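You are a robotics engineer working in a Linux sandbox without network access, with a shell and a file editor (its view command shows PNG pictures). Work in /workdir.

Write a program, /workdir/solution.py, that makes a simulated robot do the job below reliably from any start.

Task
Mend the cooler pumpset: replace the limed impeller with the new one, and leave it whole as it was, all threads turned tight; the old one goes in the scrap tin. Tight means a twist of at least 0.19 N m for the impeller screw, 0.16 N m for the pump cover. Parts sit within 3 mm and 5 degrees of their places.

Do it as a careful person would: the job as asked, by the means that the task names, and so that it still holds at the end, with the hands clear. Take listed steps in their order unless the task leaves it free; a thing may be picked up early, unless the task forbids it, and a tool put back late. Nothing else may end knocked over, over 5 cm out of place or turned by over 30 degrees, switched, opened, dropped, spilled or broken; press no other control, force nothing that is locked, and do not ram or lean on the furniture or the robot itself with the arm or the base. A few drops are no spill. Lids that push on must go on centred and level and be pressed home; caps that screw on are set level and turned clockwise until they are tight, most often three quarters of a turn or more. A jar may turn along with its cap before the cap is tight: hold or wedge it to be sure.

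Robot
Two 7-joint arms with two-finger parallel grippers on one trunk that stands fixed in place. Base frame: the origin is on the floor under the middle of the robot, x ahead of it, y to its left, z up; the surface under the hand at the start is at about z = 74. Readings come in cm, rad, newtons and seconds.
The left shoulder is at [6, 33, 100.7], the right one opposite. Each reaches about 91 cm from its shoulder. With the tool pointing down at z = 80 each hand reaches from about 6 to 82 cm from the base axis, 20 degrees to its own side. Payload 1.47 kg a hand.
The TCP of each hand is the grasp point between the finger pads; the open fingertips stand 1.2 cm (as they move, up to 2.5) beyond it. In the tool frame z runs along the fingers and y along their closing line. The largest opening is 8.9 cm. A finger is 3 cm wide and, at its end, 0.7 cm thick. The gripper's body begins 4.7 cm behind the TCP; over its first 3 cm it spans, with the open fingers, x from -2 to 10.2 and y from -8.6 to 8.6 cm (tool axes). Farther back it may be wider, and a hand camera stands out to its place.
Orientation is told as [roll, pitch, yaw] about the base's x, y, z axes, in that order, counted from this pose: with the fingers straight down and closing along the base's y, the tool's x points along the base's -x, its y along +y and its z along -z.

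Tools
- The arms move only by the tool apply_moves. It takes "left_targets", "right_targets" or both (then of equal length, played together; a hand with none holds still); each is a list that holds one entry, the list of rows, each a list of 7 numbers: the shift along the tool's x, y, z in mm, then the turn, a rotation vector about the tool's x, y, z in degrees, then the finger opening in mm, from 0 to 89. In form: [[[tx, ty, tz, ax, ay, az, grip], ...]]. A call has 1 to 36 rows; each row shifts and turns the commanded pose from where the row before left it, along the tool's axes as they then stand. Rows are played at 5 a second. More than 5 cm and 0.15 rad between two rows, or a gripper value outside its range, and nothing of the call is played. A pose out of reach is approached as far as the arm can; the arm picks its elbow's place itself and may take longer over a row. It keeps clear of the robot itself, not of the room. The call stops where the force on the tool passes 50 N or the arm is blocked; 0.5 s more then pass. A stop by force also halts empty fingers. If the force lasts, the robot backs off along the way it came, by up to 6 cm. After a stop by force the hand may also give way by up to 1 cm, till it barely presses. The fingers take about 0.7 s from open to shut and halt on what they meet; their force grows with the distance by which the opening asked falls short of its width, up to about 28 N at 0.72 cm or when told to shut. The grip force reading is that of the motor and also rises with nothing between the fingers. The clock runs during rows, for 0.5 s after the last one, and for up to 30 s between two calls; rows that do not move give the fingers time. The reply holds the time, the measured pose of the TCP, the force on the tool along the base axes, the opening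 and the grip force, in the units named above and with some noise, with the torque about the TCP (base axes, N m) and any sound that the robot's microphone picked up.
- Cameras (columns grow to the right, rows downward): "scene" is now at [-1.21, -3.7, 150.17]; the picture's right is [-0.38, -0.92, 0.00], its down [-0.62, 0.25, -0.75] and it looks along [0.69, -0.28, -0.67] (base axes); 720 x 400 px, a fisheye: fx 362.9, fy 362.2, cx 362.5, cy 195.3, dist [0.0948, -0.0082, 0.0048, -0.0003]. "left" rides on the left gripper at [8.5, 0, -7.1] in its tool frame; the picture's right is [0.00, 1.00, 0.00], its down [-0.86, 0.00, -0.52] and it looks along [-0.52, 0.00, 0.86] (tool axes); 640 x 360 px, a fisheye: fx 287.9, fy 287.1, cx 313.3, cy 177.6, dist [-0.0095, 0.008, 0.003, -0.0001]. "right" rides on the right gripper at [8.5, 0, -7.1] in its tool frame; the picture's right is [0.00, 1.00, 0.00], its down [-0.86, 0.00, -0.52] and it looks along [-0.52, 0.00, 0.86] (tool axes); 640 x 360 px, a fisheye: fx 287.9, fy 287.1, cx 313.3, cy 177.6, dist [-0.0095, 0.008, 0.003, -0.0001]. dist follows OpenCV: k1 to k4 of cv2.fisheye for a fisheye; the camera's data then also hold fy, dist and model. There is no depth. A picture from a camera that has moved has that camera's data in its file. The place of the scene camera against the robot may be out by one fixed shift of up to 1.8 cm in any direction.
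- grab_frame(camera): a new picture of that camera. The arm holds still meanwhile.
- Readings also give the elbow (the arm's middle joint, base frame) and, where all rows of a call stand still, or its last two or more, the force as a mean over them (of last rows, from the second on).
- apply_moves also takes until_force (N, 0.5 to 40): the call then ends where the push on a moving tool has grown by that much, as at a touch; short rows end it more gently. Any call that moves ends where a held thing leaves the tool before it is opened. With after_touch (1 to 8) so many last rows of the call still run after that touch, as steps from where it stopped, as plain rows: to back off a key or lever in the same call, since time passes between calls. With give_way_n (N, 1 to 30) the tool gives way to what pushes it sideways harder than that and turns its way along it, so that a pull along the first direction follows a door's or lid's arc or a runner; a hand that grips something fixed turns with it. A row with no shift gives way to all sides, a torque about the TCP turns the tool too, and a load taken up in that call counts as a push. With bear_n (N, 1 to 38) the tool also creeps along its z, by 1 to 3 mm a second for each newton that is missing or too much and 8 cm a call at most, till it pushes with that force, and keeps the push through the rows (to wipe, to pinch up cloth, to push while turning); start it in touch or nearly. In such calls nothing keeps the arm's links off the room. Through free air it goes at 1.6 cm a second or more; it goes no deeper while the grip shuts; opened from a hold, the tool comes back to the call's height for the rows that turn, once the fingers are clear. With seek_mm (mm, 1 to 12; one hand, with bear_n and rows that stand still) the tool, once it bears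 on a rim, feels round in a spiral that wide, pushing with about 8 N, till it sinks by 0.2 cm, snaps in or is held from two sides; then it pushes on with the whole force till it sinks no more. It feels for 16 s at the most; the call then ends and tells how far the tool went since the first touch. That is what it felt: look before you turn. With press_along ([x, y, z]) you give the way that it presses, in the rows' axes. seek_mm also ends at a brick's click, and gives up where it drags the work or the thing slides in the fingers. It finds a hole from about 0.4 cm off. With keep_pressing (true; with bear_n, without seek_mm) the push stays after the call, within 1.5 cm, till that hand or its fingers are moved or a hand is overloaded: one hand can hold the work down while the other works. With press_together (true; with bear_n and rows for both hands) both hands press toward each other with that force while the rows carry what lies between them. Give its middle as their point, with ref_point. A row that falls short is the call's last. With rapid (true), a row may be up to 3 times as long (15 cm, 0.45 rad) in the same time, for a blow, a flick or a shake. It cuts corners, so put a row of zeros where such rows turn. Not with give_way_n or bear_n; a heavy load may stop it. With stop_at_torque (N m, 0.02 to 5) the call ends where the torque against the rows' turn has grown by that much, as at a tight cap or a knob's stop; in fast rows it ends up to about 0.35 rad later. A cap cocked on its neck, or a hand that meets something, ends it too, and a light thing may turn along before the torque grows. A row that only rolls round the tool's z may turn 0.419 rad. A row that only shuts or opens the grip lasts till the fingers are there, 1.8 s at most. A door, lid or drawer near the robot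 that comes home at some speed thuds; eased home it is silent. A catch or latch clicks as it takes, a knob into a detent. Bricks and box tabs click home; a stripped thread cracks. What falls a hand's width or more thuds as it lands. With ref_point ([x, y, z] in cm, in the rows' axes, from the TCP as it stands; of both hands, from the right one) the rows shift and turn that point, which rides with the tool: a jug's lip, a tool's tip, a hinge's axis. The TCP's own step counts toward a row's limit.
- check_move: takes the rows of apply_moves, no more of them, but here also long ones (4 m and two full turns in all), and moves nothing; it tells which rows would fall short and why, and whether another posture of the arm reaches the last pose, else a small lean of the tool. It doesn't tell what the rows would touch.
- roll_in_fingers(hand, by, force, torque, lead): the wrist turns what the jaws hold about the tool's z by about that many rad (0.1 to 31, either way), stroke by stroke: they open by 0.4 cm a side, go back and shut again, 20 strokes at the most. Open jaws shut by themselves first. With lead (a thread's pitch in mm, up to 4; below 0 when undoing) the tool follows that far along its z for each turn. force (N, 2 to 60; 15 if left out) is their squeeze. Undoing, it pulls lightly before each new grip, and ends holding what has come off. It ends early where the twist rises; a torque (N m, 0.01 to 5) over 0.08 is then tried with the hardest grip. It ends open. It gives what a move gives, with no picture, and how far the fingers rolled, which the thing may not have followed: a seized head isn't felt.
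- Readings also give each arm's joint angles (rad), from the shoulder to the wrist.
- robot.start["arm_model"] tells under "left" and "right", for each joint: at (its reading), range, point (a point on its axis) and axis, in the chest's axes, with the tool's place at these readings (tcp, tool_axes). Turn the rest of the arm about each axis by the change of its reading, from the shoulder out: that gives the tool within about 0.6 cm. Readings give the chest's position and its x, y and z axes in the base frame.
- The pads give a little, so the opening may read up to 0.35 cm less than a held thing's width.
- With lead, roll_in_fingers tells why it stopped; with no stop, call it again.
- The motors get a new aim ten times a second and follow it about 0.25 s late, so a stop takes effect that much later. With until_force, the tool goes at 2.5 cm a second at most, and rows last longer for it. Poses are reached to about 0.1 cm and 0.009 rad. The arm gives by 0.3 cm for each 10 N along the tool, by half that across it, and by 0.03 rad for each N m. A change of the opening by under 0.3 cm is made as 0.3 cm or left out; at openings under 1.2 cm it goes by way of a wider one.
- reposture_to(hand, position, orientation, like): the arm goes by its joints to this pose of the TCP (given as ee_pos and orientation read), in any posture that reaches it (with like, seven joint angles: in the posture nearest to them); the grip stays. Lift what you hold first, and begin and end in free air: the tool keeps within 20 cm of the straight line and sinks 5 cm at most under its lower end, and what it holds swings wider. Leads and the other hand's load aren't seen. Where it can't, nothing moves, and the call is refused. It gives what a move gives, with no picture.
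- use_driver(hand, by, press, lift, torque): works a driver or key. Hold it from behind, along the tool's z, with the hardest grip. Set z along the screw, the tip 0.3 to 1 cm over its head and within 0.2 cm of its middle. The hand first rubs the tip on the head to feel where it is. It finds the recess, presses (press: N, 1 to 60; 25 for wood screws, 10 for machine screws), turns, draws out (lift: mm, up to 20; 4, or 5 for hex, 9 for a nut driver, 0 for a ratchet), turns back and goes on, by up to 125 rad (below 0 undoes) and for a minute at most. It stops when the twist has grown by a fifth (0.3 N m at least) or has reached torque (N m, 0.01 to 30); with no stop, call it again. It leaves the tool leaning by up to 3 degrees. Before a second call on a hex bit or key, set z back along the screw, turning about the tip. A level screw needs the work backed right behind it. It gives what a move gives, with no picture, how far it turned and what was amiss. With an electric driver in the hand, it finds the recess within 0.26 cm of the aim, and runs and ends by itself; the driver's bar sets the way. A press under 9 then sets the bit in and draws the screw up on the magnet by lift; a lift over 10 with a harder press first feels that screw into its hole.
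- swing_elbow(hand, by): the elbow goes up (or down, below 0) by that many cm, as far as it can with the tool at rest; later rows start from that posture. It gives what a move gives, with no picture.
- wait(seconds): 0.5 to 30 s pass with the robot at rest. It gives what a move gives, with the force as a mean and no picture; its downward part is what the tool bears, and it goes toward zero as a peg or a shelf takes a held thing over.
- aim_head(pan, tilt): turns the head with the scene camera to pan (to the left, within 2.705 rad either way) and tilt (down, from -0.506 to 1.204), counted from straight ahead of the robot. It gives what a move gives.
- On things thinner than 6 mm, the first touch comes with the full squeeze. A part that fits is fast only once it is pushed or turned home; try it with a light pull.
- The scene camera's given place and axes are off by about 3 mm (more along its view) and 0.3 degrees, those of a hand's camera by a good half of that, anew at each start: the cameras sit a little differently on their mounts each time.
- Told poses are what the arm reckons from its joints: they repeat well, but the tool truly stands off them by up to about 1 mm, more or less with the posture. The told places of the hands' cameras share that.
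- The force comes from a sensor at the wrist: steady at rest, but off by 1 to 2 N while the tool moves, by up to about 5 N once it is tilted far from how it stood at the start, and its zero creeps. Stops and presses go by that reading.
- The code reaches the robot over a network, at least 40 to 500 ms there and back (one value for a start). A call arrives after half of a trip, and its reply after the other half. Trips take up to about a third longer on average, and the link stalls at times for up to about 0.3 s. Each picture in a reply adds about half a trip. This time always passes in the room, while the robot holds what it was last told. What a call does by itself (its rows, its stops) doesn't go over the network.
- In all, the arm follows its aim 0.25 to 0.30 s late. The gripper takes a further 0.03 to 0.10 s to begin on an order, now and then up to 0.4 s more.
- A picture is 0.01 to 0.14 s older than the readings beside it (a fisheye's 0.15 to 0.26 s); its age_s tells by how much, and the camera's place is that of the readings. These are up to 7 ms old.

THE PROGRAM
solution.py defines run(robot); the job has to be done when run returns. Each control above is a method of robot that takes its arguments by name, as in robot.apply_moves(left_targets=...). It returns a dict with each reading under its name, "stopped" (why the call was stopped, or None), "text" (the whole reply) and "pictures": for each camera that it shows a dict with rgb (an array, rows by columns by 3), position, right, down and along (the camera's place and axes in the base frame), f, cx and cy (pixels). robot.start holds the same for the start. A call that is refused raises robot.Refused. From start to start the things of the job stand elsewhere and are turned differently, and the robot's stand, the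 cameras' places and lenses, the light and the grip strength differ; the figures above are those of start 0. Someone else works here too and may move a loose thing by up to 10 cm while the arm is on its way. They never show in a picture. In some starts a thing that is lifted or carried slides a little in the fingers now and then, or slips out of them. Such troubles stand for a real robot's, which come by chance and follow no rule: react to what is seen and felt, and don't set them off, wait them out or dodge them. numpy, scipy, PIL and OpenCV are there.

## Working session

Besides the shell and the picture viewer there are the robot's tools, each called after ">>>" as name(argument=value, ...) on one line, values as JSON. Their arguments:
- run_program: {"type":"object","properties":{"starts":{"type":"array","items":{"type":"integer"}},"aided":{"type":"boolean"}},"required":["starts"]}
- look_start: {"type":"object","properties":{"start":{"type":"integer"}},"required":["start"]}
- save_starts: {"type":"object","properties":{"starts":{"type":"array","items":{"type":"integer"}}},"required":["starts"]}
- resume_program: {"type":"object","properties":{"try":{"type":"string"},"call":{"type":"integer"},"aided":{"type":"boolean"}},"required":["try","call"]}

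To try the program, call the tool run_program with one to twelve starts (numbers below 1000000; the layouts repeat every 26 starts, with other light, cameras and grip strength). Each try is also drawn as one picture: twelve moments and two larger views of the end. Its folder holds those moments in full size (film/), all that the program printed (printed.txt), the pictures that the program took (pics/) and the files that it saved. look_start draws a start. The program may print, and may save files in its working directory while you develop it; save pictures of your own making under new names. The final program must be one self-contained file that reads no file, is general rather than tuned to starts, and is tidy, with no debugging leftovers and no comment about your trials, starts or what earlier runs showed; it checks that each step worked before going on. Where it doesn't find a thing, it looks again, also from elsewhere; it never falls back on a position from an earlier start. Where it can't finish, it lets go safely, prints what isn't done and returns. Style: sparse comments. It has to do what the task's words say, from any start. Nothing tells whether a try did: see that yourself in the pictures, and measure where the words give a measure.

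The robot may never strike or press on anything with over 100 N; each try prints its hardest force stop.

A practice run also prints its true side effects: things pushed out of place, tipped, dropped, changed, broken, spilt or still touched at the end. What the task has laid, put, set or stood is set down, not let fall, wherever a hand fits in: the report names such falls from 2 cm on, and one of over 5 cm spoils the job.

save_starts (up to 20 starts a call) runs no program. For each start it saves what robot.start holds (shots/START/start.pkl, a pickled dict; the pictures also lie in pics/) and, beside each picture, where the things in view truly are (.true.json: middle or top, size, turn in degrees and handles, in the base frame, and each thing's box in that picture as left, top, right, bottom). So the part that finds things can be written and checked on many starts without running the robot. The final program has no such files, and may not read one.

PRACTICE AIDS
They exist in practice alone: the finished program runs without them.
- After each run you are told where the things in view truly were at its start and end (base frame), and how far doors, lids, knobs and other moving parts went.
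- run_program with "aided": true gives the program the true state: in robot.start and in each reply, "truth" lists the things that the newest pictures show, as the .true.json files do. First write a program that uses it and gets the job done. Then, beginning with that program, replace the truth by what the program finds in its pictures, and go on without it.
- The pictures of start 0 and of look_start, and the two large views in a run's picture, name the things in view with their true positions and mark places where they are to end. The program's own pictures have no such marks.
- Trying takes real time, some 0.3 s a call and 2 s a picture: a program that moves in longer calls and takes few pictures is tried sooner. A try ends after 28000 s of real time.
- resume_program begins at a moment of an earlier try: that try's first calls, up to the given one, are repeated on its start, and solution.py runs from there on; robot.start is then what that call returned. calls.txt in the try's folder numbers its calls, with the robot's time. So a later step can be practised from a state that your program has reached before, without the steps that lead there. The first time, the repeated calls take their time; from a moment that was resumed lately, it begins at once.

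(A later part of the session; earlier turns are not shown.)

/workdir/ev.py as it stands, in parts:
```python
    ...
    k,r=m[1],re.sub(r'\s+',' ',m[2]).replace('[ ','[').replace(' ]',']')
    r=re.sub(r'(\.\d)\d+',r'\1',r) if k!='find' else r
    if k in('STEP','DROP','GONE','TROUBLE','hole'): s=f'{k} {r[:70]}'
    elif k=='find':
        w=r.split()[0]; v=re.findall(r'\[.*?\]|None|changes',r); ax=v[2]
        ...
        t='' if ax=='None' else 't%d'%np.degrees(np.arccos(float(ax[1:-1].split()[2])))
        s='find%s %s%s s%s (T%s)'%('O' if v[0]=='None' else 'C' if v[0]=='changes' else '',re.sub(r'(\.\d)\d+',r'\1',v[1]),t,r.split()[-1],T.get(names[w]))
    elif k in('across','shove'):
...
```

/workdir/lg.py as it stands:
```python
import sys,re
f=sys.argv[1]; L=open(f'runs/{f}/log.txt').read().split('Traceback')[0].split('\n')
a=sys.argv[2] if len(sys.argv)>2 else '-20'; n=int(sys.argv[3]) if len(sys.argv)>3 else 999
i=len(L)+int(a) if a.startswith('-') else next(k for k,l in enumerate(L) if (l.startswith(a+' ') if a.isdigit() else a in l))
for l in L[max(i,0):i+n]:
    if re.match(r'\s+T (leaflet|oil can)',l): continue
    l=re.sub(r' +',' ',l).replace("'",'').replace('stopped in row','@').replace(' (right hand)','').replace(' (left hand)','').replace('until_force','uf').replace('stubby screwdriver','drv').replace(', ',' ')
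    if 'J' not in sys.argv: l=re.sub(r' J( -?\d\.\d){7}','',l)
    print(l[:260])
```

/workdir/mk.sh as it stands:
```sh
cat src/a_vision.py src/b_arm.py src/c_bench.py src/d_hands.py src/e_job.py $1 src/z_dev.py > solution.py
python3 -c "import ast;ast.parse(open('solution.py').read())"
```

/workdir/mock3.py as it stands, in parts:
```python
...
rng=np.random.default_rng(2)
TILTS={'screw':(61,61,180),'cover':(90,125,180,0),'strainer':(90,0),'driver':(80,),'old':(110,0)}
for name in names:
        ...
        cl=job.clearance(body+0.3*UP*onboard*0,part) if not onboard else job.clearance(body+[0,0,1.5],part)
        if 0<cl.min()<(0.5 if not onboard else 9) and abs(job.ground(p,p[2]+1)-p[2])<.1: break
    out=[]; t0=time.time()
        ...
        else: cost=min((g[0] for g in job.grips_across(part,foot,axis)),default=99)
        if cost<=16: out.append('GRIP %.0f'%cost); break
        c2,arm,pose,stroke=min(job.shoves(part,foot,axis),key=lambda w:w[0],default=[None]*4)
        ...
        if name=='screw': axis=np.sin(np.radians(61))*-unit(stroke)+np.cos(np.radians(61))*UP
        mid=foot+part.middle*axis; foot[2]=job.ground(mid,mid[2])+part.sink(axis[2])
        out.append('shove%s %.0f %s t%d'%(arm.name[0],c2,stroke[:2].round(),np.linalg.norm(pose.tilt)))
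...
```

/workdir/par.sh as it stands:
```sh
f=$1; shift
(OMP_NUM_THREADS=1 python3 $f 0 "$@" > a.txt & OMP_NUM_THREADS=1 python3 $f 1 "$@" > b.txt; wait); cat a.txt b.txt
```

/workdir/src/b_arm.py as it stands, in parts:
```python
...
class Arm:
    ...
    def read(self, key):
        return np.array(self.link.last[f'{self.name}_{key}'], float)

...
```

```bash
cd /workdir; sh par.sh t9.py | sort | grep -v "near screwdriver" | cut -c1-170; python3 - <<'E'
s=open('ev.py').read()
s=s.replace("    elif k=='find':","    elif k in('find','check'):").replace("if k!='find' else r","if k not in('find','check') else r").replace("s='find%s %s%s s%s (T%s)'%(","s=k+'%s %s%s s%s (T%s)'%(")
open('ev.py','w').write(s)
E
sed -i "s/job.ground(p,p\[2\]+1)/job.ground(p,p[2]+1,part)/; s/job.ground(mid,mid\[2\])/job.ground(mid,mid[2],part)/; s/'looks'/'look'/; s/'driver':(80,)/'driver':(83,)/; s/cost<=16/cost<=17/" mock3.py; python3 mock3.py driver 8
```

```text
start364 104 over new impeller old s0.87 new s0.62 d0.3 t7 s0.81 d6.5 t1 true t0 [65.1 -5.  93.2]
start364 57 near new impeller old s0.00 new none  true t0 [65.1 -5.  93.2]
start364 64 over new impeller old s0.00 new s0.64 d0.2 t11 s0.82 d25.9 t90 true t0 [65.1 -5.  93.2]
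start364 70 over new impeller old s0.00 new s0.64 d0.6 t15 s0.84 d26.6 t90 true t0 [65.1 -5.  93.2]
start364 76 over new impeller old s0.00 new s0.62 d0.3 t5 s0.81 d7.4 t1 true t0 [65.1 -5.  93.2]
start364 82 over new impeller old s0.00 new s0.64 d0.2 t10 s0.81 d26.8 t90 true t0 [65.1 -5.  93.2]
start364 88 over new impeller old s0.88 new s0.64 d0.5 t15 s0.81 d7.5 t3 true t0 [65.1 -5.  93.2]
start364 97 near new impeller old s0.00 new s0.60 d0.3 t5  true t0 [65.1 -5.  93.2]
start365 121 changes limed impeller old s0.73 new s0.73 d0.2 t0  true t0 [50.1  2.  75.4]
start365 127 near limed impeller old s0.53 new s0.56 d0.1 t0  true t0 [50.1  2.  75.4]
start368 57 near cover old s0.52 new s0.57 d0.3 t0  true t0 [67.3 20.7 75.9]
start372 65 over screwdriver old s0.33 new s0.53 d2.6 t66 s0.63 d4.4 t56 true t38 [ 93.  -10.3  75.7]
start375 206 changes limed impeller old s0.80 new s0.84 d0.3 t0  true t0 [44.6  1.3 75.4]
start375 212 near limed impeller old s0.87 new s0.90 d0.1 t0  true t0 [44.6  1.3 75.4]
start376 128 near strainer old s0.00 new none  true t142 [ 39.3 -18.9  77.7]
start376 135 over strainer old s0.38 new s0.36 d57.5 t126 s0.92 d1.5 t142 true t142 [ 39.3 -18.9  77.7]
start378 151 near cover old s0.81 new s0.81 d0.1 t0  true t0 [ 56.4 -17.2  75.9]
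start378 160 over screwdriver old s0.34 new s0.56 d4.3 t83 s0.48 d4.1 t83 true t100 [ 65.7 -39.   75.4]
start378 191 over screwdriver old s0.38 new s0.40 d3.7 t83 s0.45 d2.6 t114 true t0 [ 59.9 -37.   75.6]
start378 227 over screwdriver old s0.32 new s0.46 d0.5 t83 s0.58 d2.8 t62 true t154 [ 65.6 -53.4  75. ]
start378 256 over screwdriver old s0.46 new s0.51 d7.2 t83 s0.54 d8.0 t83 true t166 [ 69.5 -32.7  79.9]
start378 61 near cover old s0.55 new s0.67 d0.7 t126  true t20 [ 57.  -21.4  76.7]
start378 73 near cover old s0.71 new s0.72 d0.0 t0  true t0 [ 55.8 -43.3  75.9]
start378 98 over screwdriver old s0.35 new s0.40 d4.1 t83 s0.55 d2.2 t83 true t115 [ 54.7 -19.6  75.5]
start381 91 over screwdriver old s0.31 new s0.40 d0.7 t83 s0.54 d2.2 t83 true t0 [ 81.2 -57.1  75.6]
start384 136 changes limed impeller old s0.82 new s0.82 d0.1 t0  true t0 [52.9  4.9 75.4]
start384 142 near limed impeller old s0.70 new s0.91 d0.0 t0  true t0 [52.9  4.9 75.4]
21 driver 83 [-8.9 -3.8  0. ] ax [0.8 0.6] shover -6 [-3. -7.] t14 | GRIP 12 3s
6 driver 83 [  1.5 -31.9   0. ] ax [-0.3  1. ] GRIP 10 0s
12 driver 83 [  3.4 -14.7   0. ] ax [-0.9  0.3] shover -4 [-4.  2.] t0 | GRIP 9 2s
24 driver 83 [8.5 7.2 0. ] ax [-0.9 -0.3] GRIP 12 0s
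15 driver 83 [-6.1 -9.6  0. ] ax [ 0.8 -0.6] shover -6 [-8.  0.] t14 | GRIP 2 5s
20 driver 83 [ -7.2 -10.6   0. ] ax [-0.6  0.8] shovel -3 [ 3. -3.] t0 | shovel -3 [4. 0.] t14 | shover -4 [-4.  2.] t0 | shover -4 [ 4. -2.] t0 | shover -4 [-4.  2.] t0 11s
23 driver 83 [ -0.7 -24.9   0. ] ax [ 0.3 -0.9] shover -7 [ -0. -13.] t0 | GRIP 0 1s
4 driver 83 [-12.4   3.8   0. ] ax [-0.7  0.7] GRIP 3 0s
```

```bash
cd /workdir; python3 mock.py | tail -3; rm -rf src_027; cp -r src src_027; sh mk.sh src/t_loop.py; ls runs | tail -3
```

```text
23 [ 71 -21] [(58, -28), (50, -10), (52, 4), (40, 4)] t 602 calls 188 pics 19 stretch 64.36 j7 2.62 
24 [ 38 -13] [(58, -18), (50, -8), (50, 4)] t 580 calls 181 pics 18 stretch 64.39 j7 2.62 
25 [50 -6] [(58, -28), (58, -42), (52, 4)] t 579 calls 181 pics 18 stretch 64.21 j7 2.62 
026_start381
026_start384
026_start389
```

>>> run_program(starts=[364,376,368,381,378,372,365,366,371,375,384,389], aided=true)

```text
start 364: the program ran to its end; ended at 1354 s after 499 calls; force stops 1, the hardest at 128 N; side effects: none; picture: runs/027_start364/film.png
truly, at the start (base frame, cm): new impeller middle [43.8, -19.0, 75.4], turned -116.0 degrees; pump cover middle [65.0, -5.0, 90.6], turned -90.0 degrees; pump strainer middle [65.0, -5.0, 91.3], turned -90.0 degrees; kpump scrap top [58.9, 13.1, 74.4], turned -75.0 degrees; stubby screwdriver middle [69.0, -31.6, 79.5], turned 90.0 degrees; scrap tin middle [58.9, 13.1, 75.6], turned -75.0 degrees
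truly, at the end (base frame, cm): new impeller middle [44.0, 4.1, 75.4], turned -120.0 degrees; impeller screw middle [65.0, -5.0, 91.4], turned -90.0 degrees; pump cover middle [50.1, -8.0, 75.9], turned 53.0 degrees; pump strainer middle [56.1, -22.0, 77.8], turned -148.0 degrees; limed impeller middle [65.0, -5.0, 90.3], turned -90.0 degrees; kpump scrap top [58.9, 13.1, 74.4], turned -75.0 degrees; stubby screwdriver middle [58.4, -42.0, 75.6], turned -96.0 degrees; oil can middle [101.0, -47.0, 83.3], turned 70.0 degrees

start 376: the program ran to its end; ended at 1351 s after 577 calls; force stops 0; side effects: kpump driver is still touched; picture: runs/027_start376/film.png
truly, at the start (base frame, cm): new impeller middle [70.2, -17.4, 75.4], turned -94.0 degrees; pump cover middle [65.0, -5.0, 90.6], turned -90.0 degrees; pump strainer middle [65.0, -5.0, 91.3], turned -90.0 degrees; kpump scrap top [64.8, 19.2, 74.4], turned -70.0 degrees; scrap tin middle [64.8, 19.2, 75.6], turned -70.0 degrees
truly, at the end (base frame, cm): new impeller middle [56.1, -43.8, 75.4], turned 3.0 degrees; pump cover middle [54.3, -7.7, 75.9], turned 42.0 degrees; pump strainer middle [41.9, 5.9, 77.8], turned -100.0 degrees; limed impeller middle [65.0, -5.0, 90.3], turned -90.0 degrees; kpump scrap top [64.8, 19.2, 74.4], turned -70.0 degrees; stubby screwdriver middle [68.5, -32.7, 84.3], turned -155.0 degrees; oil can middle [101.0, -47.0, 83.3], turned 70.0 degrees

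start 368: the program ran to its end; ended at 1354 s after 488 calls; force stops 0; side effects: kpump strainer is still touched; picture: runs/027_start368/film.png
truly, at the start (base frame, cm): new impeller middle [51.9, 1.9, 75.4], turned 11.0 degrees; pump cover middle [65.0, 5.0, 90.6], turned -90.0 degrees; pump strainer middle [65.0, 5.0, 91.3], turned -90.0 degrees; kpump scrap top [67.1, 35.4, 74.4], turned -121.0 degrees
truly, at the end (base frame, cm): new impeller middle [33.7, 3.0, 75.4], turned 96.0 degrees; impeller screw middle [65.0, 5.0, 91.4], turned -90.0 degrees; pump cover middle [65.2, 16.9, 75.9], turned 101.0 degrees; pump strainer middle [62.0, 3.4, 92.1], turned 163.0 degrees; limed impeller middle [65.0, 5.0, 90.3], turned -90.0 degrees; kpump scrap top [67.1, 35.4, 74.4], turned -121.0 degrees; stubby screwdriver middle [69.4, -22.1, 79.5], turned -5.0 degrees; scrap tin middle [67.1, 35.4, 75.6], turned -121.0 degrees; leaflet middle [93.5, 27.4, 87.3], turned -75.0 degrees

start 381: the program ran to its end; ended at 1029 s after 479 calls; force stops 0; side effects: none; picture: runs/027_start381/film.png
truly, at the start (base frame, cm): new impeller middle [57.2, -18.2, 75.4], turned -148.0 degrees; pump cover middle [70.0, -15.0, 90.6], turned -90.0 degrees; pump strainer middle [70.0, -15.0, 91.3], turned -90.0 degrees; kpump scrap top [73.9, 15.6, 74.4], turned -99.0 degrees
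truly, at the end (base frame, cm): new impeller middle [57.2, -18.2, 75.4], turned -148.0 degrees; impeller screw middle [70.0, -15.0, 91.4], turned -90.0 degrees; pump cover middle [54.0, -7.9, 75.9], turned 56.0 degrees; pump strainer middle [58.1, -29.8, 77.8], turned -147.0 degrees; limed impeller middle [70.0, -15.0, 90.3], turned -90.0 degrees; kpump scrap top [73.9, 15.6, 74.4], turned -99.0 degrees

start 378: the program ran to its end; ended at 1350 s after 732 calls; force stops 1, the hardest at 62 N; side effects: kpump driver is still touched; picture: runs/027_start378/film.png
truly, at the start (base frame, cm): new impeller middle [56.0, -22.0, 75.4], turned 47.0 degrees; pump cover middle [65.0, -5.0, 90.6], turned -90.0 degrees; pump strainer middle [65.0, -5.0, 91.3], turned -90.0 degrees; kpump scrap top [57.9, 17.2, 74.4], turned -126.0 degrees
truly, at the end (base frame, cm): new impeller middle [56.0, -22.0, 75.4], turned 46.0 degrees; impeller screw middle [65.0, -5.0, 91.4], turned -90.0 degrees; pump cover middle [56.0, -46.5, 75.9], turned 93.0 degrees; pump strainer middle [50.9, -7.9, 77.8], turned -131.0 degrees; limed impeller middle [65.0, -5.0, 90.3], turned -90.0 degrees; kpump scrap top [57.9, 17.2, 74.4], turned -126.0 degrees; stubby screwdriver middle [67.8, -32.4, 84.4], turned 96.0 degrees; oil can middle [101.0, -47.0, 83.3], turned 70.0 degrees

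start 372: the program ran to its end; ended at 1351 s after 654 calls; force stops 0; side effects: none; picture: runs/027_start372/film.png
truly, at the start (base frame, cm): new impeller middle [76.9, -12.1, 75.4], turned 62.0 degrees; pump cover middle [65.0, -5.0, 90.6], turned -90.0 degrees; pump strainer middle [65.0, -5.0, 91.3], turned -90.0 degrees; kpump scrap top [73.0, 18.1, 74.4], turned -83.0 degrees
truly, at the end (base frame, cm): new impeller middle [80.8, -12.5, 75.4], turned 80.0 degrees; impeller screw middle [65.0, -5.0, 91.4], turned -90.0 degrees; pump cover middle [52.5, -7.8, 75.9], turned 37.0 degrees; pump strainer middle [49.1, -21.8, 77.8], turned -148.0 degrees; limed impeller middle [65.0, -5.0, 90.3], turned -90.0 degrees; kpump scrap top [73.0, 18.1, 74.4], turned -83.0 degrees; stubby screwdriver middle [68.9, -32.3, 79.5], turned -106.0 degrees

start 365: the program ran to its end; ended at 1351 s after 530 calls; force stops 1, the hardest at 50 N; side effects: kpump screw is still touched; picture: runs/027_start365/film.png
truly, at the start (base frame, cm): new impeller middle [47.8, -23.1, 75.4], turned 95.0 degrees; pump cover middle [65.0, -10.0, 90.6], turned -90.0 degrees; pump strainer middle [65.0, -10.0, 91.3], turned -90.0 degrees; kpump scrap top [60.7, 18.5, 74.4], turned -53.0 degrees
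truly, at the end (base frame, cm): new impeller middle [65.0, -9.9, 90.3], turned 148.0 degrees; impeller screw middle [35.1, -22.3, 74.5], turned 66.0 degrees; pump cover middle [50.1, -9.9, 75.9], turned 54.0 degrees; pump strainer middle [56.0, -30.1, 77.8], turned -151.0 degrees; limed impeller middle [49.5, 1.4, 75.4], turned -115.0 degrees; kpump scrap top [60.7, 18.5, 74.4], turned -53.0 degrees; stubby screwdriver middle [68.7, -36.9, 79.5], turned 158.0 degrees

start 366: the program ran to its end; ended at 1351 s after 666 calls; force stops 0; side effects: kpump driver is still touched; picture: runs/027_start366/film.png
truly, at the start (base frame, cm): new impeller middle [51.7, -17.9, 75.4], turned 44.0 degrees; pump cover middle [65.0, 0.0, 90.6], turned -90.0 degrees; pump strainer middle [65.0, 0.0, 91.3], turned -90.0 degrees; kpump scrap top [69.0, 30.1, 74.4], turned -95.0 degrees
truly, at the end (base frame, cm): new impeller middle [51.7, -17.9, 75.4], turned 44.0 degrees; impeller screw middle [65.0, 0.0, 91.4], turned 50.0 degrees; pump cover middle [56.0, -30.0, 75.9], turned 20.0 degrees; pump strainer middle [49.9, -6.1, 77.8], turned -132.0 degrees; limed impeller middle [65.0, 0.0, 90.3], turned -90.0 degrees; kpump scrap top [69.0, 30.1, 74.4], turned -95.0 degrees; stubby screwdriver middle [67.8, -27.9, 83.8], turned 129.0 degrees; oil can middle [101.0, -42.0, 83.3], turned 70.0 degrees; scrap tin middle [69.0, 30.1, 75.6], turned -95.0 degrees

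start 371: the program ran to its end; ended at 1352 s after 527 calls; force stops 0; side effects: none; picture: runs/027_start371/film.png
truly, at the start (base frame, cm): new impeller middle [59.7, -23.2, 75.4], turned -57.0 degrees; pump cover middle [65.0, -10.0, 90.6], turned -90.0 degrees; pump strainer middle [65.0, -10.0, 91.3], turned -90.0 degrees; kpump scrap top [65.3, 20.6, 74.4], turned -98.0 degrees
truly, at the end (base frame, cm): new impeller middle [65.0, -10.0, 90.3], turned 118.0 degrees; pump cover middle [56.0, -34.0, 75.9], turned 23.0 degrees; pump strainer middle [50.0, -9.9, 77.8], turned -128.0 degrees; limed impeller middle [51.9, 3.9, 75.4], turned -116.0 degrees; kpump scrap top [65.3, 20.6, 74.4], turned -98.0 degrees; stubby screwdriver middle [69.1, -36.6, 79.5], turned 88.0 degrees; oil can middle [101.0, -52.0, 83.3], turned 70.0 degrees; scrap tin middle [65.3, 20.6, 75.6], turned -98.0 degrees

start 375: the program ran to its end; ended at 1353 s after 572 calls; force stops 0; side effects: none; picture: runs/027_start375/film.png
truly, at the start (base frame, cm): new impeller middle [49.2, -18.9, 75.4], turned 52.0 degrees; pump cover middle [65.0, -10.0, 90.6], turned -90.0 degrees; pump strainer middle [65.0, -10.0, 91.3], turned -90.0 degrees; kpump scrap top [63.5, 23.9, 74.4], turned -51.0 degrees
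truly, at the end (base frame, cm): new impeller middle [65.0, -10.0, 90.3], turned 114.0 degrees; impeller screw middle [55.1, 1.8, 74.8], turned -104.0 degrees; pump cover middle [50.0, -7.9, 75.9], turned 54.0 degrees; pump strainer middle [56.0, -28.0, 77.8], turned -150.0 degrees; limed impeller middle [51.9, 5.0, 75.4], turned -124.0 degrees; kpump scrap top [63.5, 23.9, 74.4], turned -51.0 degrees; scrap tin middle [63.5, 23.9, 75.6], turned -51.0 degrees; stubby screwdriver middle [69.2, -36.7, 79.5], turned 62.0 degrees; leaflet middle [94.6, 8.3, 87.3], turned -91.0 degrees

start 384: the program ran to its end; ended at 1354 s after 537 calls; force stops 0; side effects: kpump screw on the floor; picture: runs/027_start384/film.png
truly, at the start (base frame, cm): new impeller middle [50.4, -6.8, 75.4], turned 108.0 degrees; pump cover middle [65.0, 0.0, 90.6], turned -90.0 degrees; pump strainer middle [65.0, 0.0, 91.3], turned -90.0 degrees; kpump scrap top [68.8, 22.3, 74.4], turned -85.0 degrees
truly, at the end (base frame, cm): new impeller middle [65.0, 0.1, 90.3], turned 154.0 degrees; pump cover middle [58.0, -32.0, 75.9], turned -30.0 degrees; pump strainer middle [58.0, -18.0, 77.8], turned -148.0 degrees; limed impeller middle [50.1, -0.1, 75.4], turned -138.0 degrees; kpump scrap top [68.9, 22.3, 74.4], turned -85.0 degrees; stubby screwdriver middle [69.0, -26.6, 79.5], turned 92.0 degrees; scrap tin middle [68.9, 22.3, 75.6], turned -85.0 degrees

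start 389: the program ran to its end; ended at 1351 s after 515 calls; force stops 0; side effects: none; picture: runs/027_start389/film.png
truly, at the start (base frame, cm): new impeller middle [50.1, -6.8, 75.4], turned -2.0 degrees; pump cover middle [65.0, -10.0, 90.6], turned -90.0 degrees; pump strainer middle [65.0, -10.0, 91.3], turned -90.0 degrees; kpump scrap top [71.2, 12.4, 74.4], turned -100.0 degrees
truly, at the end (base frame, cm): new impeller middle [65.0, -10.0, 90.3], turned 50.0 degrees; impeller screw middle [43.9, -11.9, 74.9], turned 174.0 degrees; pump cover middle [58.1, -41.9, 75.9], turned -15.0 degrees; pump strainer middle [55.9, -28.3, 77.8], turned -149.0 degrees; limed impeller middle [52.2, 4.4, 75.4], turned -122.0 degrees; kpump scrap top [71.2, 12.4, 74.4], turned -100.0 degrees; stubby screwdriver middle [69.5, -36.6, 82.2], turned -42.0 degrees; scrap tin middle [71.2, 12.4, 75.6], turned -100.0 degrees
```

```bash
cd /workdir; grep -n "passed its limit" runs/027_start*/log.txt | cut -c1-330; python3 ev.py 027_start364 PUMP | cut -c1-170
```

```text
runs/027_start364/log.txt:656:351 t943.5 R r8  [65.67, 1.69, 80.02] [   1.1   -9.5 -117.7] F [1.3, 3.1, -0.7] Tz -0.08 w 0.0 J 0.5 1.3 0.1 0.4 -0.2 1.6 -0.5 stopped in row 1 (right hand): the force on the tool passed its limit at 128 N (the readings are from after the stop) stops so far: 1, the hardest at 128 N
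runs/027_start365/log.txt:685:367 t905.3 R r10  [49.45, 1.32, 79.78] [  0.5   0.2 -51.6] F [1.0, 0.3, 6.7] Tz 0.0 w 0.79 J 0.1 0.6 0.6 1.9 -0.5 0.8 -1.3 stopped in row 7 (right hand): the force on the tool passed its limit at 50 N (the readings are from after the stop) stops so far: 1, the hardest at 50 N
runs/027_start378/log.txt:477:242 t482.0 R r10  [44.69, 0.36, 82.79] [  3.9  62.7 -52.6] F [-0.1, -3.6, 8.5] Tz -0.23 w 3.56 J -0.8 1.4 1.3 2.0 -0.4 0.9 -1.6 stopped in row 10 (right hand): the force on the tool passed its limit at 62 N (the readings are from after the stop) stops so far: 1, the hardest at 62 N
43:STEP carry new impeller
50:DROP new impeller [64.9 -4.9 99.0]
51:TROUBLE dropped on purpose
57:find [64.9 -4.9 91.6]t0 s0.62 (T[64.9 -5.0 93.2]t0)
63:check [64.9 -4.8 91.5]t8 s0.64 (T[64.9 -5.0 93.2]t0)
70:put 44. 4. 74.] -0.2
71:STEP carry new impeller
71:STEP remove_strainer
71:STEP remove_cover
71:STEP carry screwdriver
80:LEFT
80:TROUBLE the screwdriver slipped out of the fingers
86:find [62. -16.6 74.7]t83 s0.62 (T[66.4 -16.7 75.0]t154)
92:check [61.9 -16.5 74.7]t83 s0.63 (T[66.4 -16.7 75.0]t154)
92:across 82.9 inf None None None
92:shove 82.9 -3.6 y-270.0 tl[0. 0. 0.] [13. 0. 0.]
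102:find [62.7 -16.6 74.7]t83 s0.66 (T[67.2 -16.7 75.0]t154)
108:check [62.7 -16.5 74.7]t83 s0.72 (T[67.2 -16.7 75.0]t154)
108:across 82.9 inf None None None
108:shove 82.9 -4.0 y-225.0 tl[0. 0. 0.] [-2.8 -2.8 0.]
118:find [61.3 -16.5 74.7]t83 s0.61 (T[65.7 -17.6 74.9]t166)
124:check [61.3 -16.5 74.7]t83 s0.65 (T[65.7 -17.6 74.9]t166)
124:across 82.9 8.3 y-192.7 tl[3.3  14.6 -0.] 67.9 0.0
132:hole screwdriver [0. 0. 0.] 0.3
140:find [68.9 -31.9 74.]t0 s0.68 (T[69.0 -31.7 79.5]t83)
146:check [68.9 -31.9 74.]t0 s0.66 (T[69.0 -31.7 79.5]t83)
146:STEP carry screwdriver
146:STEP remove_strainer
146:STEP remove_cover
146:STEP carry screwdriver
154:DROP screwdriver [68.5 -29.5 88.9]
155:TROUBLE dropped on purpose
161:find [63.8 -9.6 79.8]t116 s0.49 (T[64.5 -13.4 77.5]t94)
167:check [64. -9.5 80.0]t118 s0.53 (T[64.5 -13.4 77.5]t94)
167:across 117.7 12.4 y-258.2 tl[-0. -0. 0.] 117.7 0.0
173:put 56. -46. 74.] 0.5
180:find [56.1 -46.1 74.7]t83 s0.71 (T[54.5 -50.2 75.4]t78)
186:check [56.2 -46.1 74.7]t83 s0.69 (T[54.5 -50.2 75.4]t78)
186:across 82.9 0.3 y-287.8 tl[14.2 -4.6 -0.] 67.9 0.0
192:hole screwdriver [0. 0. 0.] 4.5
195:hole screwdriver [0.4 0. 0.] 4.7
199:hole screwdriver [0.2 0.3 0.] 0.4
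207:find [69.0 -31.8 74.]t0 s0.69 (T[69.4 -32.0 79.5]t83)
213:check [69.0 -31.8 74.]t0 s0.68 (T[69.4 -32.0 79.5]t83)
213:STEP carry screwdriver
213:STEP remove_strainer
213:STEP remove_cover
213:STEP carry screwdriver
221:DROP screwdriver [65.3 -7.4 102.2]
222:TROUBLE dropped on purpose
228:find [72.3 -9.5 74.7]t83 s0.47 (T[72.7 -5.3 74.9]t166)
234:check [72.5 -9.6 74.7]t83 s0.64 (T[72.7 -5.3 74.9]t166)
234:across 82.9 inf None None None
234:shove 82.9 -2.1 y-180.0 tl[27. 0. 0.] [0. 13. 0.]
245:find [72.4 -4.3 74.7]t83 s0.62 (T[72.7 0.2 74.9]t166)
251:check [72.2 -4.2 74.7]t83 s0.6 (T[72.7 0.2 74.9]t166)
251:across 82.9 inf None None None
251:shove 82.9 -3.5 y180.0 tl[-40. 0. 0.] [0. 8. 0.]
260:find [72.5 -4.1 74.7]t83 s0.61 (T[72.7 0.2 74.9]t166)
266:check [72.2 -4.2 74.7]t83 s0.61 (T[72.7 0.2 74.9]t166)
266:across 82.9 inf None None None
266:shove 82.9 -2.6 y67.5 tl[-40. 0. 0.] [7.3 -3.0 0.]
276:find [71.5 -5.2 74.7]t83 s0.61 (T[73.2 -1.3 74.9]t166)
282:check [71.2 -5.3 74.7]t83 s0.56 (T[73.2 -1.3 74.9]t166)
282:across 82.9 inf None None None
282:shove 82.9 -2.6 y202.5 tl[-7.  -12.1 0.] [3.0 -7.3 0.]
293:find [71.3 -9.0 74.7]t83 s0.61 (T[74.1 -5.6 74.9]t166)
299:check [71.6 -9.4 74.7]t83 s0.58 (T[74.1 -5.6 74.9]t166)
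299:across 82.9 inf None None None
299:shove 82.9 -2.8 y-202.5 tl[7.  -12.1 0.] [3.0 7.3 0.]
303:TROUBLE the screwdriver does not come upright
309:find [71.4 -8.9 74.7]t83 s0.69 (T[74.1 -5.6 74.9]t166)
315:check [71.4 -8.9 74.7]t83 s0.66 (T[74.1 -5.6 74.9]t166)
315:across 82.9 inf None None None
315:shove 82.9 -2.5 y-135.0 tl[-28.2 -28.2 0.] [5.6 -5.6 0.]
325:find [71.4 -9.1 74.7]t83 s0.7 (T[74.5 -6.0 74.9]t166)
331:check [71.5 -9.1 74.7]t83 s0.68 (T[74.5 -6.0 74.9]t166)
331:across 82.9 inf None None None
331:shove 82.9 -2.8 y-180.0 tl[-7.  -12.1 0.] [0. 4. 0.]
341:find [71.4 -9.1 74.7]t83 s0.67 (T[74.5 -6.0 74.9]t166)
347:check [71.4 -9.1 74.7]t83 s0.68 (T[74.5 -6.0 74.9]t166)
347:across 82.9 inf None None None
347:shove 82.9 0.1 y-157.5 tl[-7.  -12.1 0.] [1.5 -3.7 0.]
351:FORCE
351:TROUBLE the right arm did not get where it should
357:find [71.3 -9.0 74.7]t83 s0.69 (T[74.5 -6.0 74.9]t166)
363:check [71.4 -9.1 74.7]t83 s0.68 (T[74.5 -6.0 74.9]t166)
363:across 82.9 inf None None None
363:shove 82.9 0.8 y-202.5 tl[28.2 -28.2 0.] [1.5 3.7 0.]
373:find [71.4 -9.0 74.7]t83 s0.7 (T[74.5 -6.0 74.9]t166)
379:check [71.3 -9.0 74.7]t83 s0.69 (T[74.5 -6.0 74.9]t166)
379:across 82.9 inf None None None
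379:shove 82.9 1.2 y-180.0 tl[27. 0. 0.] [0. 4. 0.]
389:find [71.4 -9.1 74.7]t83 s0.68 (T[74.5 -6.0 74.9]t166)
395:check [71.3 -9.1 74.7]t83 s0.67 (T[74.5 -6.0 74.9]t166)
395:across 82.9 inf None None None
395:shove 82.9 1.7 y-202.5 tl[7.  -12.1 0.] [3.0 7.3 0.]
405:find [72.1 -7.3 74.7]t83 s0.72 (T[75.2 -4.3 74.9]t166)
411:check [72.1 -7.3 74.7]t83 s0.68 (T[75.2 -4.3 74.9]t166)
411:across 82.9 12.0 y-133.7 tl[10.8 -10.3 0.] 97.9 0.0
415:LEFT
415:TROUBLE the screwdriver slipped out of the fingers
421:find [72.6 -7.6 74.7]t83 s0.69 (T[75.7 -4.5 74.9]t166)
427:check [72.7 -7.7 74.7]t83 s0.69 (T[75.7 -4.5 74.9]t166)
427:across 82.9 10.2 y-312.6 tl[11.0 -10.1 -0.] -97.9 0.0
432:put 58. -46. 74.] -0.3
439:find [58.0 -46.3 74.7]t83 s0.73 (T[59.0 -42.0 74.9]t166)
445:check [58.0 -46.3 74.7]t83 s0.72 (T[59.0 -42.0 74.9]t166)
445:across 82.9 0.8 y-102.7 tl[-29.2 6.6 -0.] 52.9 0.0
449:LEFT
449:TROUBLE the screwdriver slipped out of the fingers
455:find None s0.0 (T[73.2 -50.4 75.6]t0)
464:findC None s0.0 (T[73.2 -50.4 75.6]t0)
471:findO [81.3 -47.6 74.7]t83 s0.47 (T[73.2 -50.4 75.6]t0)
480:check [69.8 -53.0 74.7]t83 s0.69 (T[73.2 -50.4 75.6]t0)
480:across 82.9 5.4 y-140.6 tl[0. -0. 0.] 82.9 0.0
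485:put 58. -46. 74.] -0.3
492:find [57.8 -46.2 74.7]t83 s0.77 (T[58.4 -42.0 75.6]t0)
498:check [57.8 -46.2 74.7]t83 s0.77 (T[58.4 -42.0 75.6]t0)
498:across 82.9 0.7 y-96.6 tl[-19.8 2.3 -0.] 62.9 0.0
```

```bash
cd /workdir; python3 lg.py 027_start364 347 14 J; echo ...; python3 lg.py 027_start364 411 14 J; echo ...; python3 lg.py 027_start364 445 12 J; echo; python3 lg.py 027_start364 92 12 J;  python3 lg.py 027_start364 251 10 J
```

```text
347 grab_frame {camera: right}
 >> check screwdriver [76.34 -4.2 75.57] [71.4 -9.14 74.71] [0.7 0.7 0.12] 0.68
 >> across screwdriver 82.99 inf None None None
 >> shove screwdriver 82.99 0.19 Pose(p=array([73.33 -0.3  78.87]) yaw=np.float64(-157.5) tilt=array([ -7.  -12.12 0. ])) [ 1.53 -3.7 0. ]
 >> route right None 2 [69. 4. 95.] [73. -0. 87.] [95 98 98 98 98 93 93 93]
348 t935.2 R r18 [73.3 -0.26 86.75] [ 11.1 9.4 -156.6] F [0.6 0.5 -0.1] Tz -0.04 w 0.0 J 0.5 1.1 -0.0 0.6 -0.2 1.2 0.2 
349 t939.1 R r20 {uf: 3.0} [73.33 -0.32 81.11] [ 10.9 8.7 -156.7] F [0.5 1.3 0.0] Tz -0.06 w 0.0 J 0.5 1.2 -0.0 0.7 -0.2 1.1 0.2 @ 16: TOUCH
350 t940.4 R r6 {uf: 3.0} [73.17 -0.38 80.57] [ 11.3 7.1 -156.8] F [23.8 14.0 -8.1] Tz -0.24 w 0.0 J 0.5 1.2 -0.0 0.6 -0.2 1.2 0.2 @ 3: TOUCH
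351 t943.5 R r8 [65.67 1.69 80.02] [ 1.1 -9.5 -117.7] F [1.3 3.1 -0.7] Tz -0.08 w 0.0 J 0.5 1.3 0.1 0.4 -0.2 1.6 -0.5 @ 1: the force on the tool passed its limit at 128 N (the readings are from after the stop) stops so far: 1 the hardest at 128 N
 >> TROUBLE the right arm did not get where it should
 >> route right None 0 [66. 2. 80.] [69. 4. 95.] [97 97 97 97 95 95 95]
352 t948.5 R r19 [69.97 3.41 95.48] [ 16.5 4.3 -78. ] F [0.4 0.4 -0.1] Tz -0.01 w 8.88 J 0.4 0.8 0.2 1.1 -0.2 1.0 -1.1 stops so far: 1 the hardest at 128 N
353 grab_frame {camera: right}
 >> route right None 0 [70. 3. 95.] [77. -4. 86.] [96 97 96 96 96 96 96 96]
...
411 grab_frame {camera: right}
 >> check screwdriver [77.05 -2.41 75.57] [72.18 -7.37 74.71] [0.69 0.72 0.12] 0.68
 >> across screwdriver 82.99 12.06 Pose(p=array([76.75 -2.6  76.86]) yaw=np.float64(-133.71380588776424) tilt=array([ 10.84 -10.37 0. ])) 97.99 0.0
 >> route right None 0 [ 72. -13. 91.] [77. -3. 86.] [97 98 98 98 97 96 96 96 96 96 96]
412 t1119.0 R r24 [76.75 -2.59 86.21] [ -0.2 15.1 -133.8] F [-0.4 0.3 -0.1] Tz -0.02 w 5.76 J 0.3 1.1 0.2 0.7 -0.1 1.1 -0.4 stops so far: 1 the hardest at 128 N
413 t1124.5 R r24 {uf: 3.0} [76.82 -2.57 76.77] [ -0.2 15. -133.8] F [-0.3 0.7 -0.1] Tz -0.02 w 5.76 J 0.3 1.2 0.2 0.7 -0.1 0.9 -0.4 stops so far: 1 the hardest at 128 N
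414 t1126.1 R r2 [76.82 -2.57 76.79] [ -0.2 15.1 -133.8] F [-0.6 0.5 0.0] Tz -0.02 w 3.56 J 0.3 1.2 0.2 0.8 -0.1 0.9 -0.4 stops so far: 1 the hardest at 128 N
 >> route right screwdriver 0 [77. -3. 77.] [ 61. -40. 80.] [98 100 101 101 100 93 87 85 84 84 84 84 84 84 83 81]
415 t1128.0 R r36 [76.49 -2.62 86.86] [ 0.8 16.7 -133.5] F [-0.5 0.7 -0.7] Tz -0.03 w 0.0 J 0.3 1.0 0.2 0.8 -0.1 1.0 -0.4 @ 4: the held thing left the tool stops so far: 1 the hardest at 128 N
 T drv [75.7 -4.5 74.9] tilt 166 yaw -135.0 
 >> TROUBLE the screwdriver slipped out of the fingers
 >> route right None 0 [76. -3. 87.] [70. 4. 93.] [93 93 96 96 96 96 94]
416 t1132.9 R r18 [70.3 3.87 93.28] [ 14.6 2.6 -76.3] F [-0.4 0.0 -0.4] Tz 0.0 w 8.88 J 0.4 0.9 0.3 1.0 -0.3 1.1 -1.2 stops so far: 1 the hardest at 128 N
417 grab_frame {camera: right}
...
445 grab_frame {camera: right}
 >> check screwdriver [ 59.65 -39.58 75.57] [ 58.09 -46.35 74.71] [0.22 0.97 0.12] 0.72
 >> across screwdriver 82.99 0.83 Pose(p=array([ 59.79 -38.87 76.98]) yaw=np.float64(-102.76419644075816) tilt=array([-29.26 6.63 -0. ])) 52.99 0.0
 >> route right None 0 [ 56. -40. 86.] [ 60. -39. 82.] [85 85 85 85 85 85 85 85 85 85 85 85 85 85 85 85]
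446 t1217.3 R r26 [59.82 -38.85 82.35] [ -0.2 -29.8 -102.8] F [1.2 1.6 -1.2] Tz -0.06 w 5.76 J 0.0 0.5 0.1 1.8 -0.6 1.1 -0.9 stops so far: 1 the hardest at 128 N
447 t1220.8 R r14 {uf: 3.0} [59.83 -38.82 76.99] [ -0.2 -29.8 -102.8] F [0.7 1.5 -1.0] Tz -0.03 w 5.76 J 0.0 0.6 0.0 1.8 -0.6 1.0 -0.9 stops so far: 1 the hardest at 128 N
448 t1222.9 R r2 [59.83 -38.81 77.01] [ -0.2 -29.8 -102.8] F [0.8 1.6 -0.7] Tz -0.03 w 3.56 J 0.0 0.6 0.0 1.8 -0.6 1.0 -0.9 stops so far: 1 the hardest at 128 N
 T drv [59.0 -42.1 74.9] tilt 166 yaw -104.0 rel [-1.9 -0.07 3.52]
 >> route right screwdriver 0 [ 60. -39. 77.] [ 69. -33. 90.] [85 85 85 85 85 85 86 88 89 90 90 90 90 90]
449 t1225.0 R r19 [60.73 -38.24 85.17] [ -2.1 -22.1 -101. ] F [0.9 0.9 -1.3] Tz -0.04 w 0.0 J -0.0 0.5 0.1 1.7 -0.5 1.1 -1.1 @ 6: the held thing left the tool stops so far: 1 the hardest at 128 N
 T drv [72.9 -50.0 75.7] tilt 14 yaw -140.0 
 >> TROUBLE the screwdriver slipped out of the fingers

92 grab_frame {camera: right}
 >> check screwdriver [ 68.95 -16.44 75.57] [ 61.91 -16.54 74.71] [0.99 0.01 0.12] 0.63
 >> across screwdriver 82.99 inf None None None
 >> shove screwdriver 82.99 -3.69 Pose(p=array([ 60.1  -16.44 78.94]) yaw=np.float64(-270.0) tilt=array([0. 0. 0.])) [13. 0. 0.]
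 >> route right None 1 [ 74. -15. 88.] [ 60. -16. 87.] [88 87 87 87 87 89 90 91 92 92 92 92]
93 t226.8 R r17 [60.1 -16.47 86.71] [ 0.1 0.3 90.4] F [0.7 0.1 -0.7] Tz -0.01 w 0.0 J 0.1 0.4 0.3 1.8 -0.1 1.0 2.0 
94 t231.7 R r20 {uf: 3.0} [60.14 -16.44 78.94] [ 0.1 0.3 90.4] F [0.2 0.1 -0.4] Tz -0.01 w 0.0 J 0.1 0.6 0.2 1.8 -0.2 0.8 2.0 
95 t235.7 R r26 {uf: 8} [67.69 -16.48 79.18] [ 0. 0.2 90.4] F [-1.1 0.0 3.3] Tz -0.01 w 0.0 J 0.1 0.8 0.2 1.4 -0.2 0.9 1.9 @ 17: TOUCH
 T drv [67.3 -16.7 74.9] tilt 154 yaw -177.0 rel [0.2 0.39 4.28]
96 t238.2 R r9 [67.17 -16.5 85.89] [ 0.1 0.2 90.4] F [0.6 0.1 -1.5] Tz -0.01 w 0.0 J 0.1 0.7 0.2 1.4 -0.1 1.1 1.9 
 T drv [67.2 -16.7 75.0] tilt 154 yaw -177.0 
 >> route right None 0 [ 67. -16. 86.] [ 63. -22. 85.] [87 87 87 88 88 88 88 88]
251 grab_frame {camera: left}
 >> check screwdriver [72.68 2.57 75.57] [72.28 -4.23 74.71] [0.07 0.99 0.12] 0.6
 >> across screwdriver 82.99 inf None None None
 >> shove screwdriver 82.99 -3.57 Pose(p=array([73.69 -5.04 76.78]) yaw=np.float64(180.0) tilt=array([-40. 0. 0.])) [0. 8. 0.]
 >> route left None 0 [60. 6. 85.] [74. -5. 83.] [94 96 95 95 98 99 99 98 98 98 98 98 98 98]
252 t653.9 L r31 [73.74 -5.05 82.69] [ 39.9 0.1 -179.8] F [0.8 0.8 -1.1] Tz -0.08 w 0.0 J 0.2 1.2 0.4 0.8 0.3 1.0 0.1 
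253 t657.8 L r15 {uf: 3.0} [73.81 -5.03 77.28] [ 39.7 0.1 -179.8] F [0.4 -0.2 -1.1] Tz -0.01 w 0.0 J 0.2 1.3 0.4 0.7 0.3 0.9 0.1 @ 15: TOUCH
254 t660.1 L r8 [73.69 -0.97 82.62] [ 39.9 0. -179.8] F [0.4 0.7 -1.2] Tz -0.04 w 0.0 J 0.1 1.1 0.4 0.9 0.4 0.9 0.1 
 >> route left None 0 [74. -1. 83.] [71. 7. 85.] [85 85 85 85 85 84 84 84 85 85]
255 t665.1 L r20 [71.33 7.15 85.24] [ 14.9 -2.8 -105. ] F [0.2 0.0 -0.6] Tz 0.01 w 8.88 J 0.5 0.7 -0.2 1.4 0.2 0.7 1.6 
```

```bash
cd /workdir; for s in 376 378; do echo == $s; python3 ev.py 027_start$s PUMP | grep -v "STEP remove\|:find " | cut -c1-150 | awk '/hole/{n++; last=$0; next} {if(n){print last " (x" n ")"; n=0} print}'; done
```

```text
== 376
45:STEP carry screwdriver
54:DROP screwdriver [69.2 -31.9 89.0]
55:TROUBLE dropped on purpose
67:check [69.1 -31.9 74.]t0 s0.63 (T[68.8 -32.2 79.5]t83)
67:STEP carry screwdriver
67:STEP carry strainer
74:DROP strainer [61.6 -11.2 103.6]
75:TROUBLE dropped on purpose
87:check [63.8 -33.7 77.4]t90 s0.7 (T[63.3 -29.9 77.4]t90)
87:across 90.0 inf None None None
87:shove 90.0 -5.9 y-180.0 tl[-0. -27. 0.] [-0. -13. 0.]
103:check [63.8 -45.2 77.4]t90 s0.73 (T[63.7 -41.4 77.4]t90)
103:across 90.0 2.2 y-90.1 tl[10.  -0.0 0.] 100.0 0.0
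107:LEFT
107:TROUBLE the strainer slipped out of the fingers
119:check [49.2 -25.7 80.8]t142 s0.79 (T[48.2 -23.7 77.7]t142)
119:across 142.0 8.1 y-243.9 tl[-62.8 -30.7 0.] -72.0 0.0
127:put 42. 8. 74.] 0.1
140:check [42.2 8.4 77.4]t90 s0.77 (T[44.8 5.3 77.5]t90)
140:across 90.0 0.5 y-229.2 tl[15.1 13.0 -0.] 70.0 0.0
145:put 42. 8. 74.] -0.2
158:check [42.1 8.0 74.]t0 s0.77 (T[42.1 8.0 77.8]t0)
158:STEP carry strainer
158:STEP carry screwdriver
166:DROP screwdriver [69.1 -32.0 89.]
167:TROUBLE dropped on purpose
179:check [69.1 -31.8 74.]t0 s0.63 (T[69.2 -32.3 79.5]t83)
179:STEP carry screwdriver
179:STEP carry screwdriver
188:DROP screwdriver [66.8 -17.3 95.3]
189:TROUBLE dropped on purpose
201:check [67.9 -13.7 74.7]t83 s0.56 (T[71.8 -15.5 75.5]t170)
201:across 82.9 11.5 y-207.5 tl[-0. -0. 0.] 82.9 0.0
206:put 56. -44. 74.] -0.1
219:check [56.5 -43.1 74.7]t83 s0.63 (T[55.3 -47.4 74.9]t166)
219:across 82.9 0.3 y-285.9 tl[14.4 -4.1 -0.] 67.9 0.0
235:hole screwdriver [-0.2 0.3 0.] 0.3 (x4)
249:check [69.1 -31.9 74.]t0 s0.61 (T[68.9 -31.6 79.5]t83)
249:STEP carry screwdriver
249:STEP carry cover
256:DROP cover [55.2 -6.9 96.5]
257:TROUBLE dropped on purpose
269:check [54.4 -7.8 74.]t0 s0.58 (T[54.3 -7.7 75.9]t0)
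269:STEP carry cover
269:STEP carry strainer
276:DROP strainer [60.3 -2.3 103.6]
277:TROUBLE dropped on purpose
294:findC None s0.0 (T[27.6 33.6 77.5]t90)
301:findO [84.9 11.0 83.0]t126 s0.36 (T[27.6 33.6 77.5]t90)
311:check [83.8 12.4 82.3]t115 s0.31 (T[27.6 33.6 77.5]t90)
311:findO None s0.0 (T[27.6 33.6 77.5]t90)
311:findO [24.6 31.2 80.8]t142 s0.71 (T[27.6 33.6 77.5]t90)
318:check [24.6 36.1 77.4]t90 s0.8 (T[27.6 33.6 77.5]t90)
318:across 90.0 1.0 y-222.7 tl[13.5 14.6 -0.] 70.0 0.0
325:put 42. 6. 74.] -0.0
338:check [42.0 5.9 74.]t0 s0.82 (T[41.9 5.9 77.8]t0)
338:STEP carry strainer
338:STEP carry screwdriver
346:DROP screwdriver [66.8 -17.2 95.2]
347:TROUBLE dropped on purpose
362:findC [86.2 -2.1 74.7]t83 s0.74 (T[81.8 -1.6 74.9]t166)
368:check [86.4 -2.5 74.7]t83 s0.7 (T[81.8 -1.6 74.9]t166)
368:across 82.9 6.6 y169.0 tl[-4.7 -24.5 0.] -57.9 0.0
374:put 39. -14. 74.] -0.3
387:check [39.1 -13.9 74.7]t83 s0.71 (T[42.2 -10.6 74.9]t166)
387:across 82.9 0.8 y-130.7 tl[-11.3 9.7 -0.] 67.9 0.0
411:hole screwdriver [-0.2 -0.3 0.] 2.1 (x6)
426:check [69.1 -32.0 74.]t0 s0.64 (T[69.1 -31.6 79.5]t83)
426:STEP carry screwdriver
426:STEP carry new impeller
435:DROP new impeller [65.6 -11.6 99.1]
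436:TROUBLE dropped on purpose
448:check [74.4 -23.6 75.8]t110 s0.64 (T[74.2 -22.3 75.4]t113)
448:across 110.4 10.8 y-112.1 tl[0. -0. 0.] 113.2 0.4
453:put 56. -44. 74.] 0.0
466:check [54.8 -43.8 75.8]t110 s0.68 (T[54.4 -42.6 75.4]t112)
466:across 110.4 1.4 y-81.3 tl[-29.6 -4.5 -0.] 80.4 0.0
472:put 56. -44. 74.] 0.6
485:check [56.2 -43.8 74.]t0 s0.65 (T[56.1 -43.8 75.4]t0)
485:STEP carry new impeller
485:STEP carry screwdriver
494:DROP screwdriver [67.8 -24.5 89.0]
495:TROUBLE dropped on purpose
507:check [82.6 -16.8 74.7]t83 s0.69 (T[78.2 -16.4 75.4]t78)
507:across 82.9 6.3 y-180.0 tl[-0.0 -25.  0.] -57.9 0.0
512:put 52. -26. 74.] -0.2
525:check [51.8 -25.8 74.7]t83 s0.63 (T[52.8 -30.4 75.4]t78)
525:across 82.9 0.3 y-253.2 tl[14.3 4.3 -0.] 67.9 0.0
== 378
48:STEP carry cover
55:DROP cover [54.0 -24.2 82.2]
56:TROUBLE dropped on purpose
68:check [55.4 -23.9 77.4]t126 s0.57 (T[55.1 -23.0 76.7]t19)
68:across 125.8 8.0 y-257.1 tl[-48.7 -11.1  0.] -75.8 0.0
73:put 56. -46. 74.] 0.0
86:check [54.5 -45.1 77.4]t126 s0.79 (T[55.0 -46.8 76.3]t125)
86:across 125.8 2.4 y-252.3 tl[28.5 9.1 -0.] 95.8 0.0
92:put 56. -46. 74.] -0.0
105:check [56.0 -46.4 74.]t0 s0.79 (T[56.0 -46.5 75.9]t0)
105:STEP carry cover
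105:STEP carry screwdriver
113:DROP screwdriver [64.9 -5.0 102.2]
114:TROUBLE dropped on purpose
126:check [64.7 -4.7 92.4]t11 s0.63 (T[64.1 -4.6 96.7]t77)
126:across 11.7 0.0 y-221.2 tl[-0. -0. 0.] -11.7 0.0
240:hole screwdriver [1.2 -0.4 0.] 4.8 (x37)
242:FORCE
242:TROUBLE the right arm did not get where it should
329:hole screwdriver [-1.2 0. 0.] 4.8 (x29)
331:LEFT
331:TROUBLE the screwdriver slipped out of the fingers
346:findC [68.5 -11.4 74.7]t83 s0.62 (T[68.2 -15.8 75.8]t115)
353:check [67.8 -11.5 74.7]t83 s0.54 (T[68.2 -15.8 75.8]t115)
353:across 82.9 3.4 y-83.8 tl[44.7 4.8  0.] -37.9 0.0
467:hole screwdriver [1.2 -0.4 0.] 4.4 (x37)
469:put 40. 6. 74.] -0.2
482:check [41.4 6.0 74.7]t83 s0.71 (T[40.3 10.3 74.9]t166)
482:across 82.9 0.3 y-74.8 tl[-14.4 -3.9 -0.] 67.9 0.0
562:hole screwdriver [1.2 -0.4 0.] 4.7 (x37)
564:put 40. 6. 74.] -0.2
577:check [40.2 5.8 74.7]t83 s0.71 (T[37.0 8.9 74.9]t166)
577:across 82.9 0.3 y-44.4 tl[-10.5  -10.7 -0.] 67.9 0.0
654:hole screwdriver [1.2 -0.4 0.] 4.7 (x37)
656:put 40. 6. 74.] -0.2
669:check [40.1 5.9 74.7]t83 s0.71 (T[36.9 8.9 74.9]t166)
669:across 82.9 0.3 y-42.4 tl[-10.1 -11.0 -0.] 67.9 0.0
```

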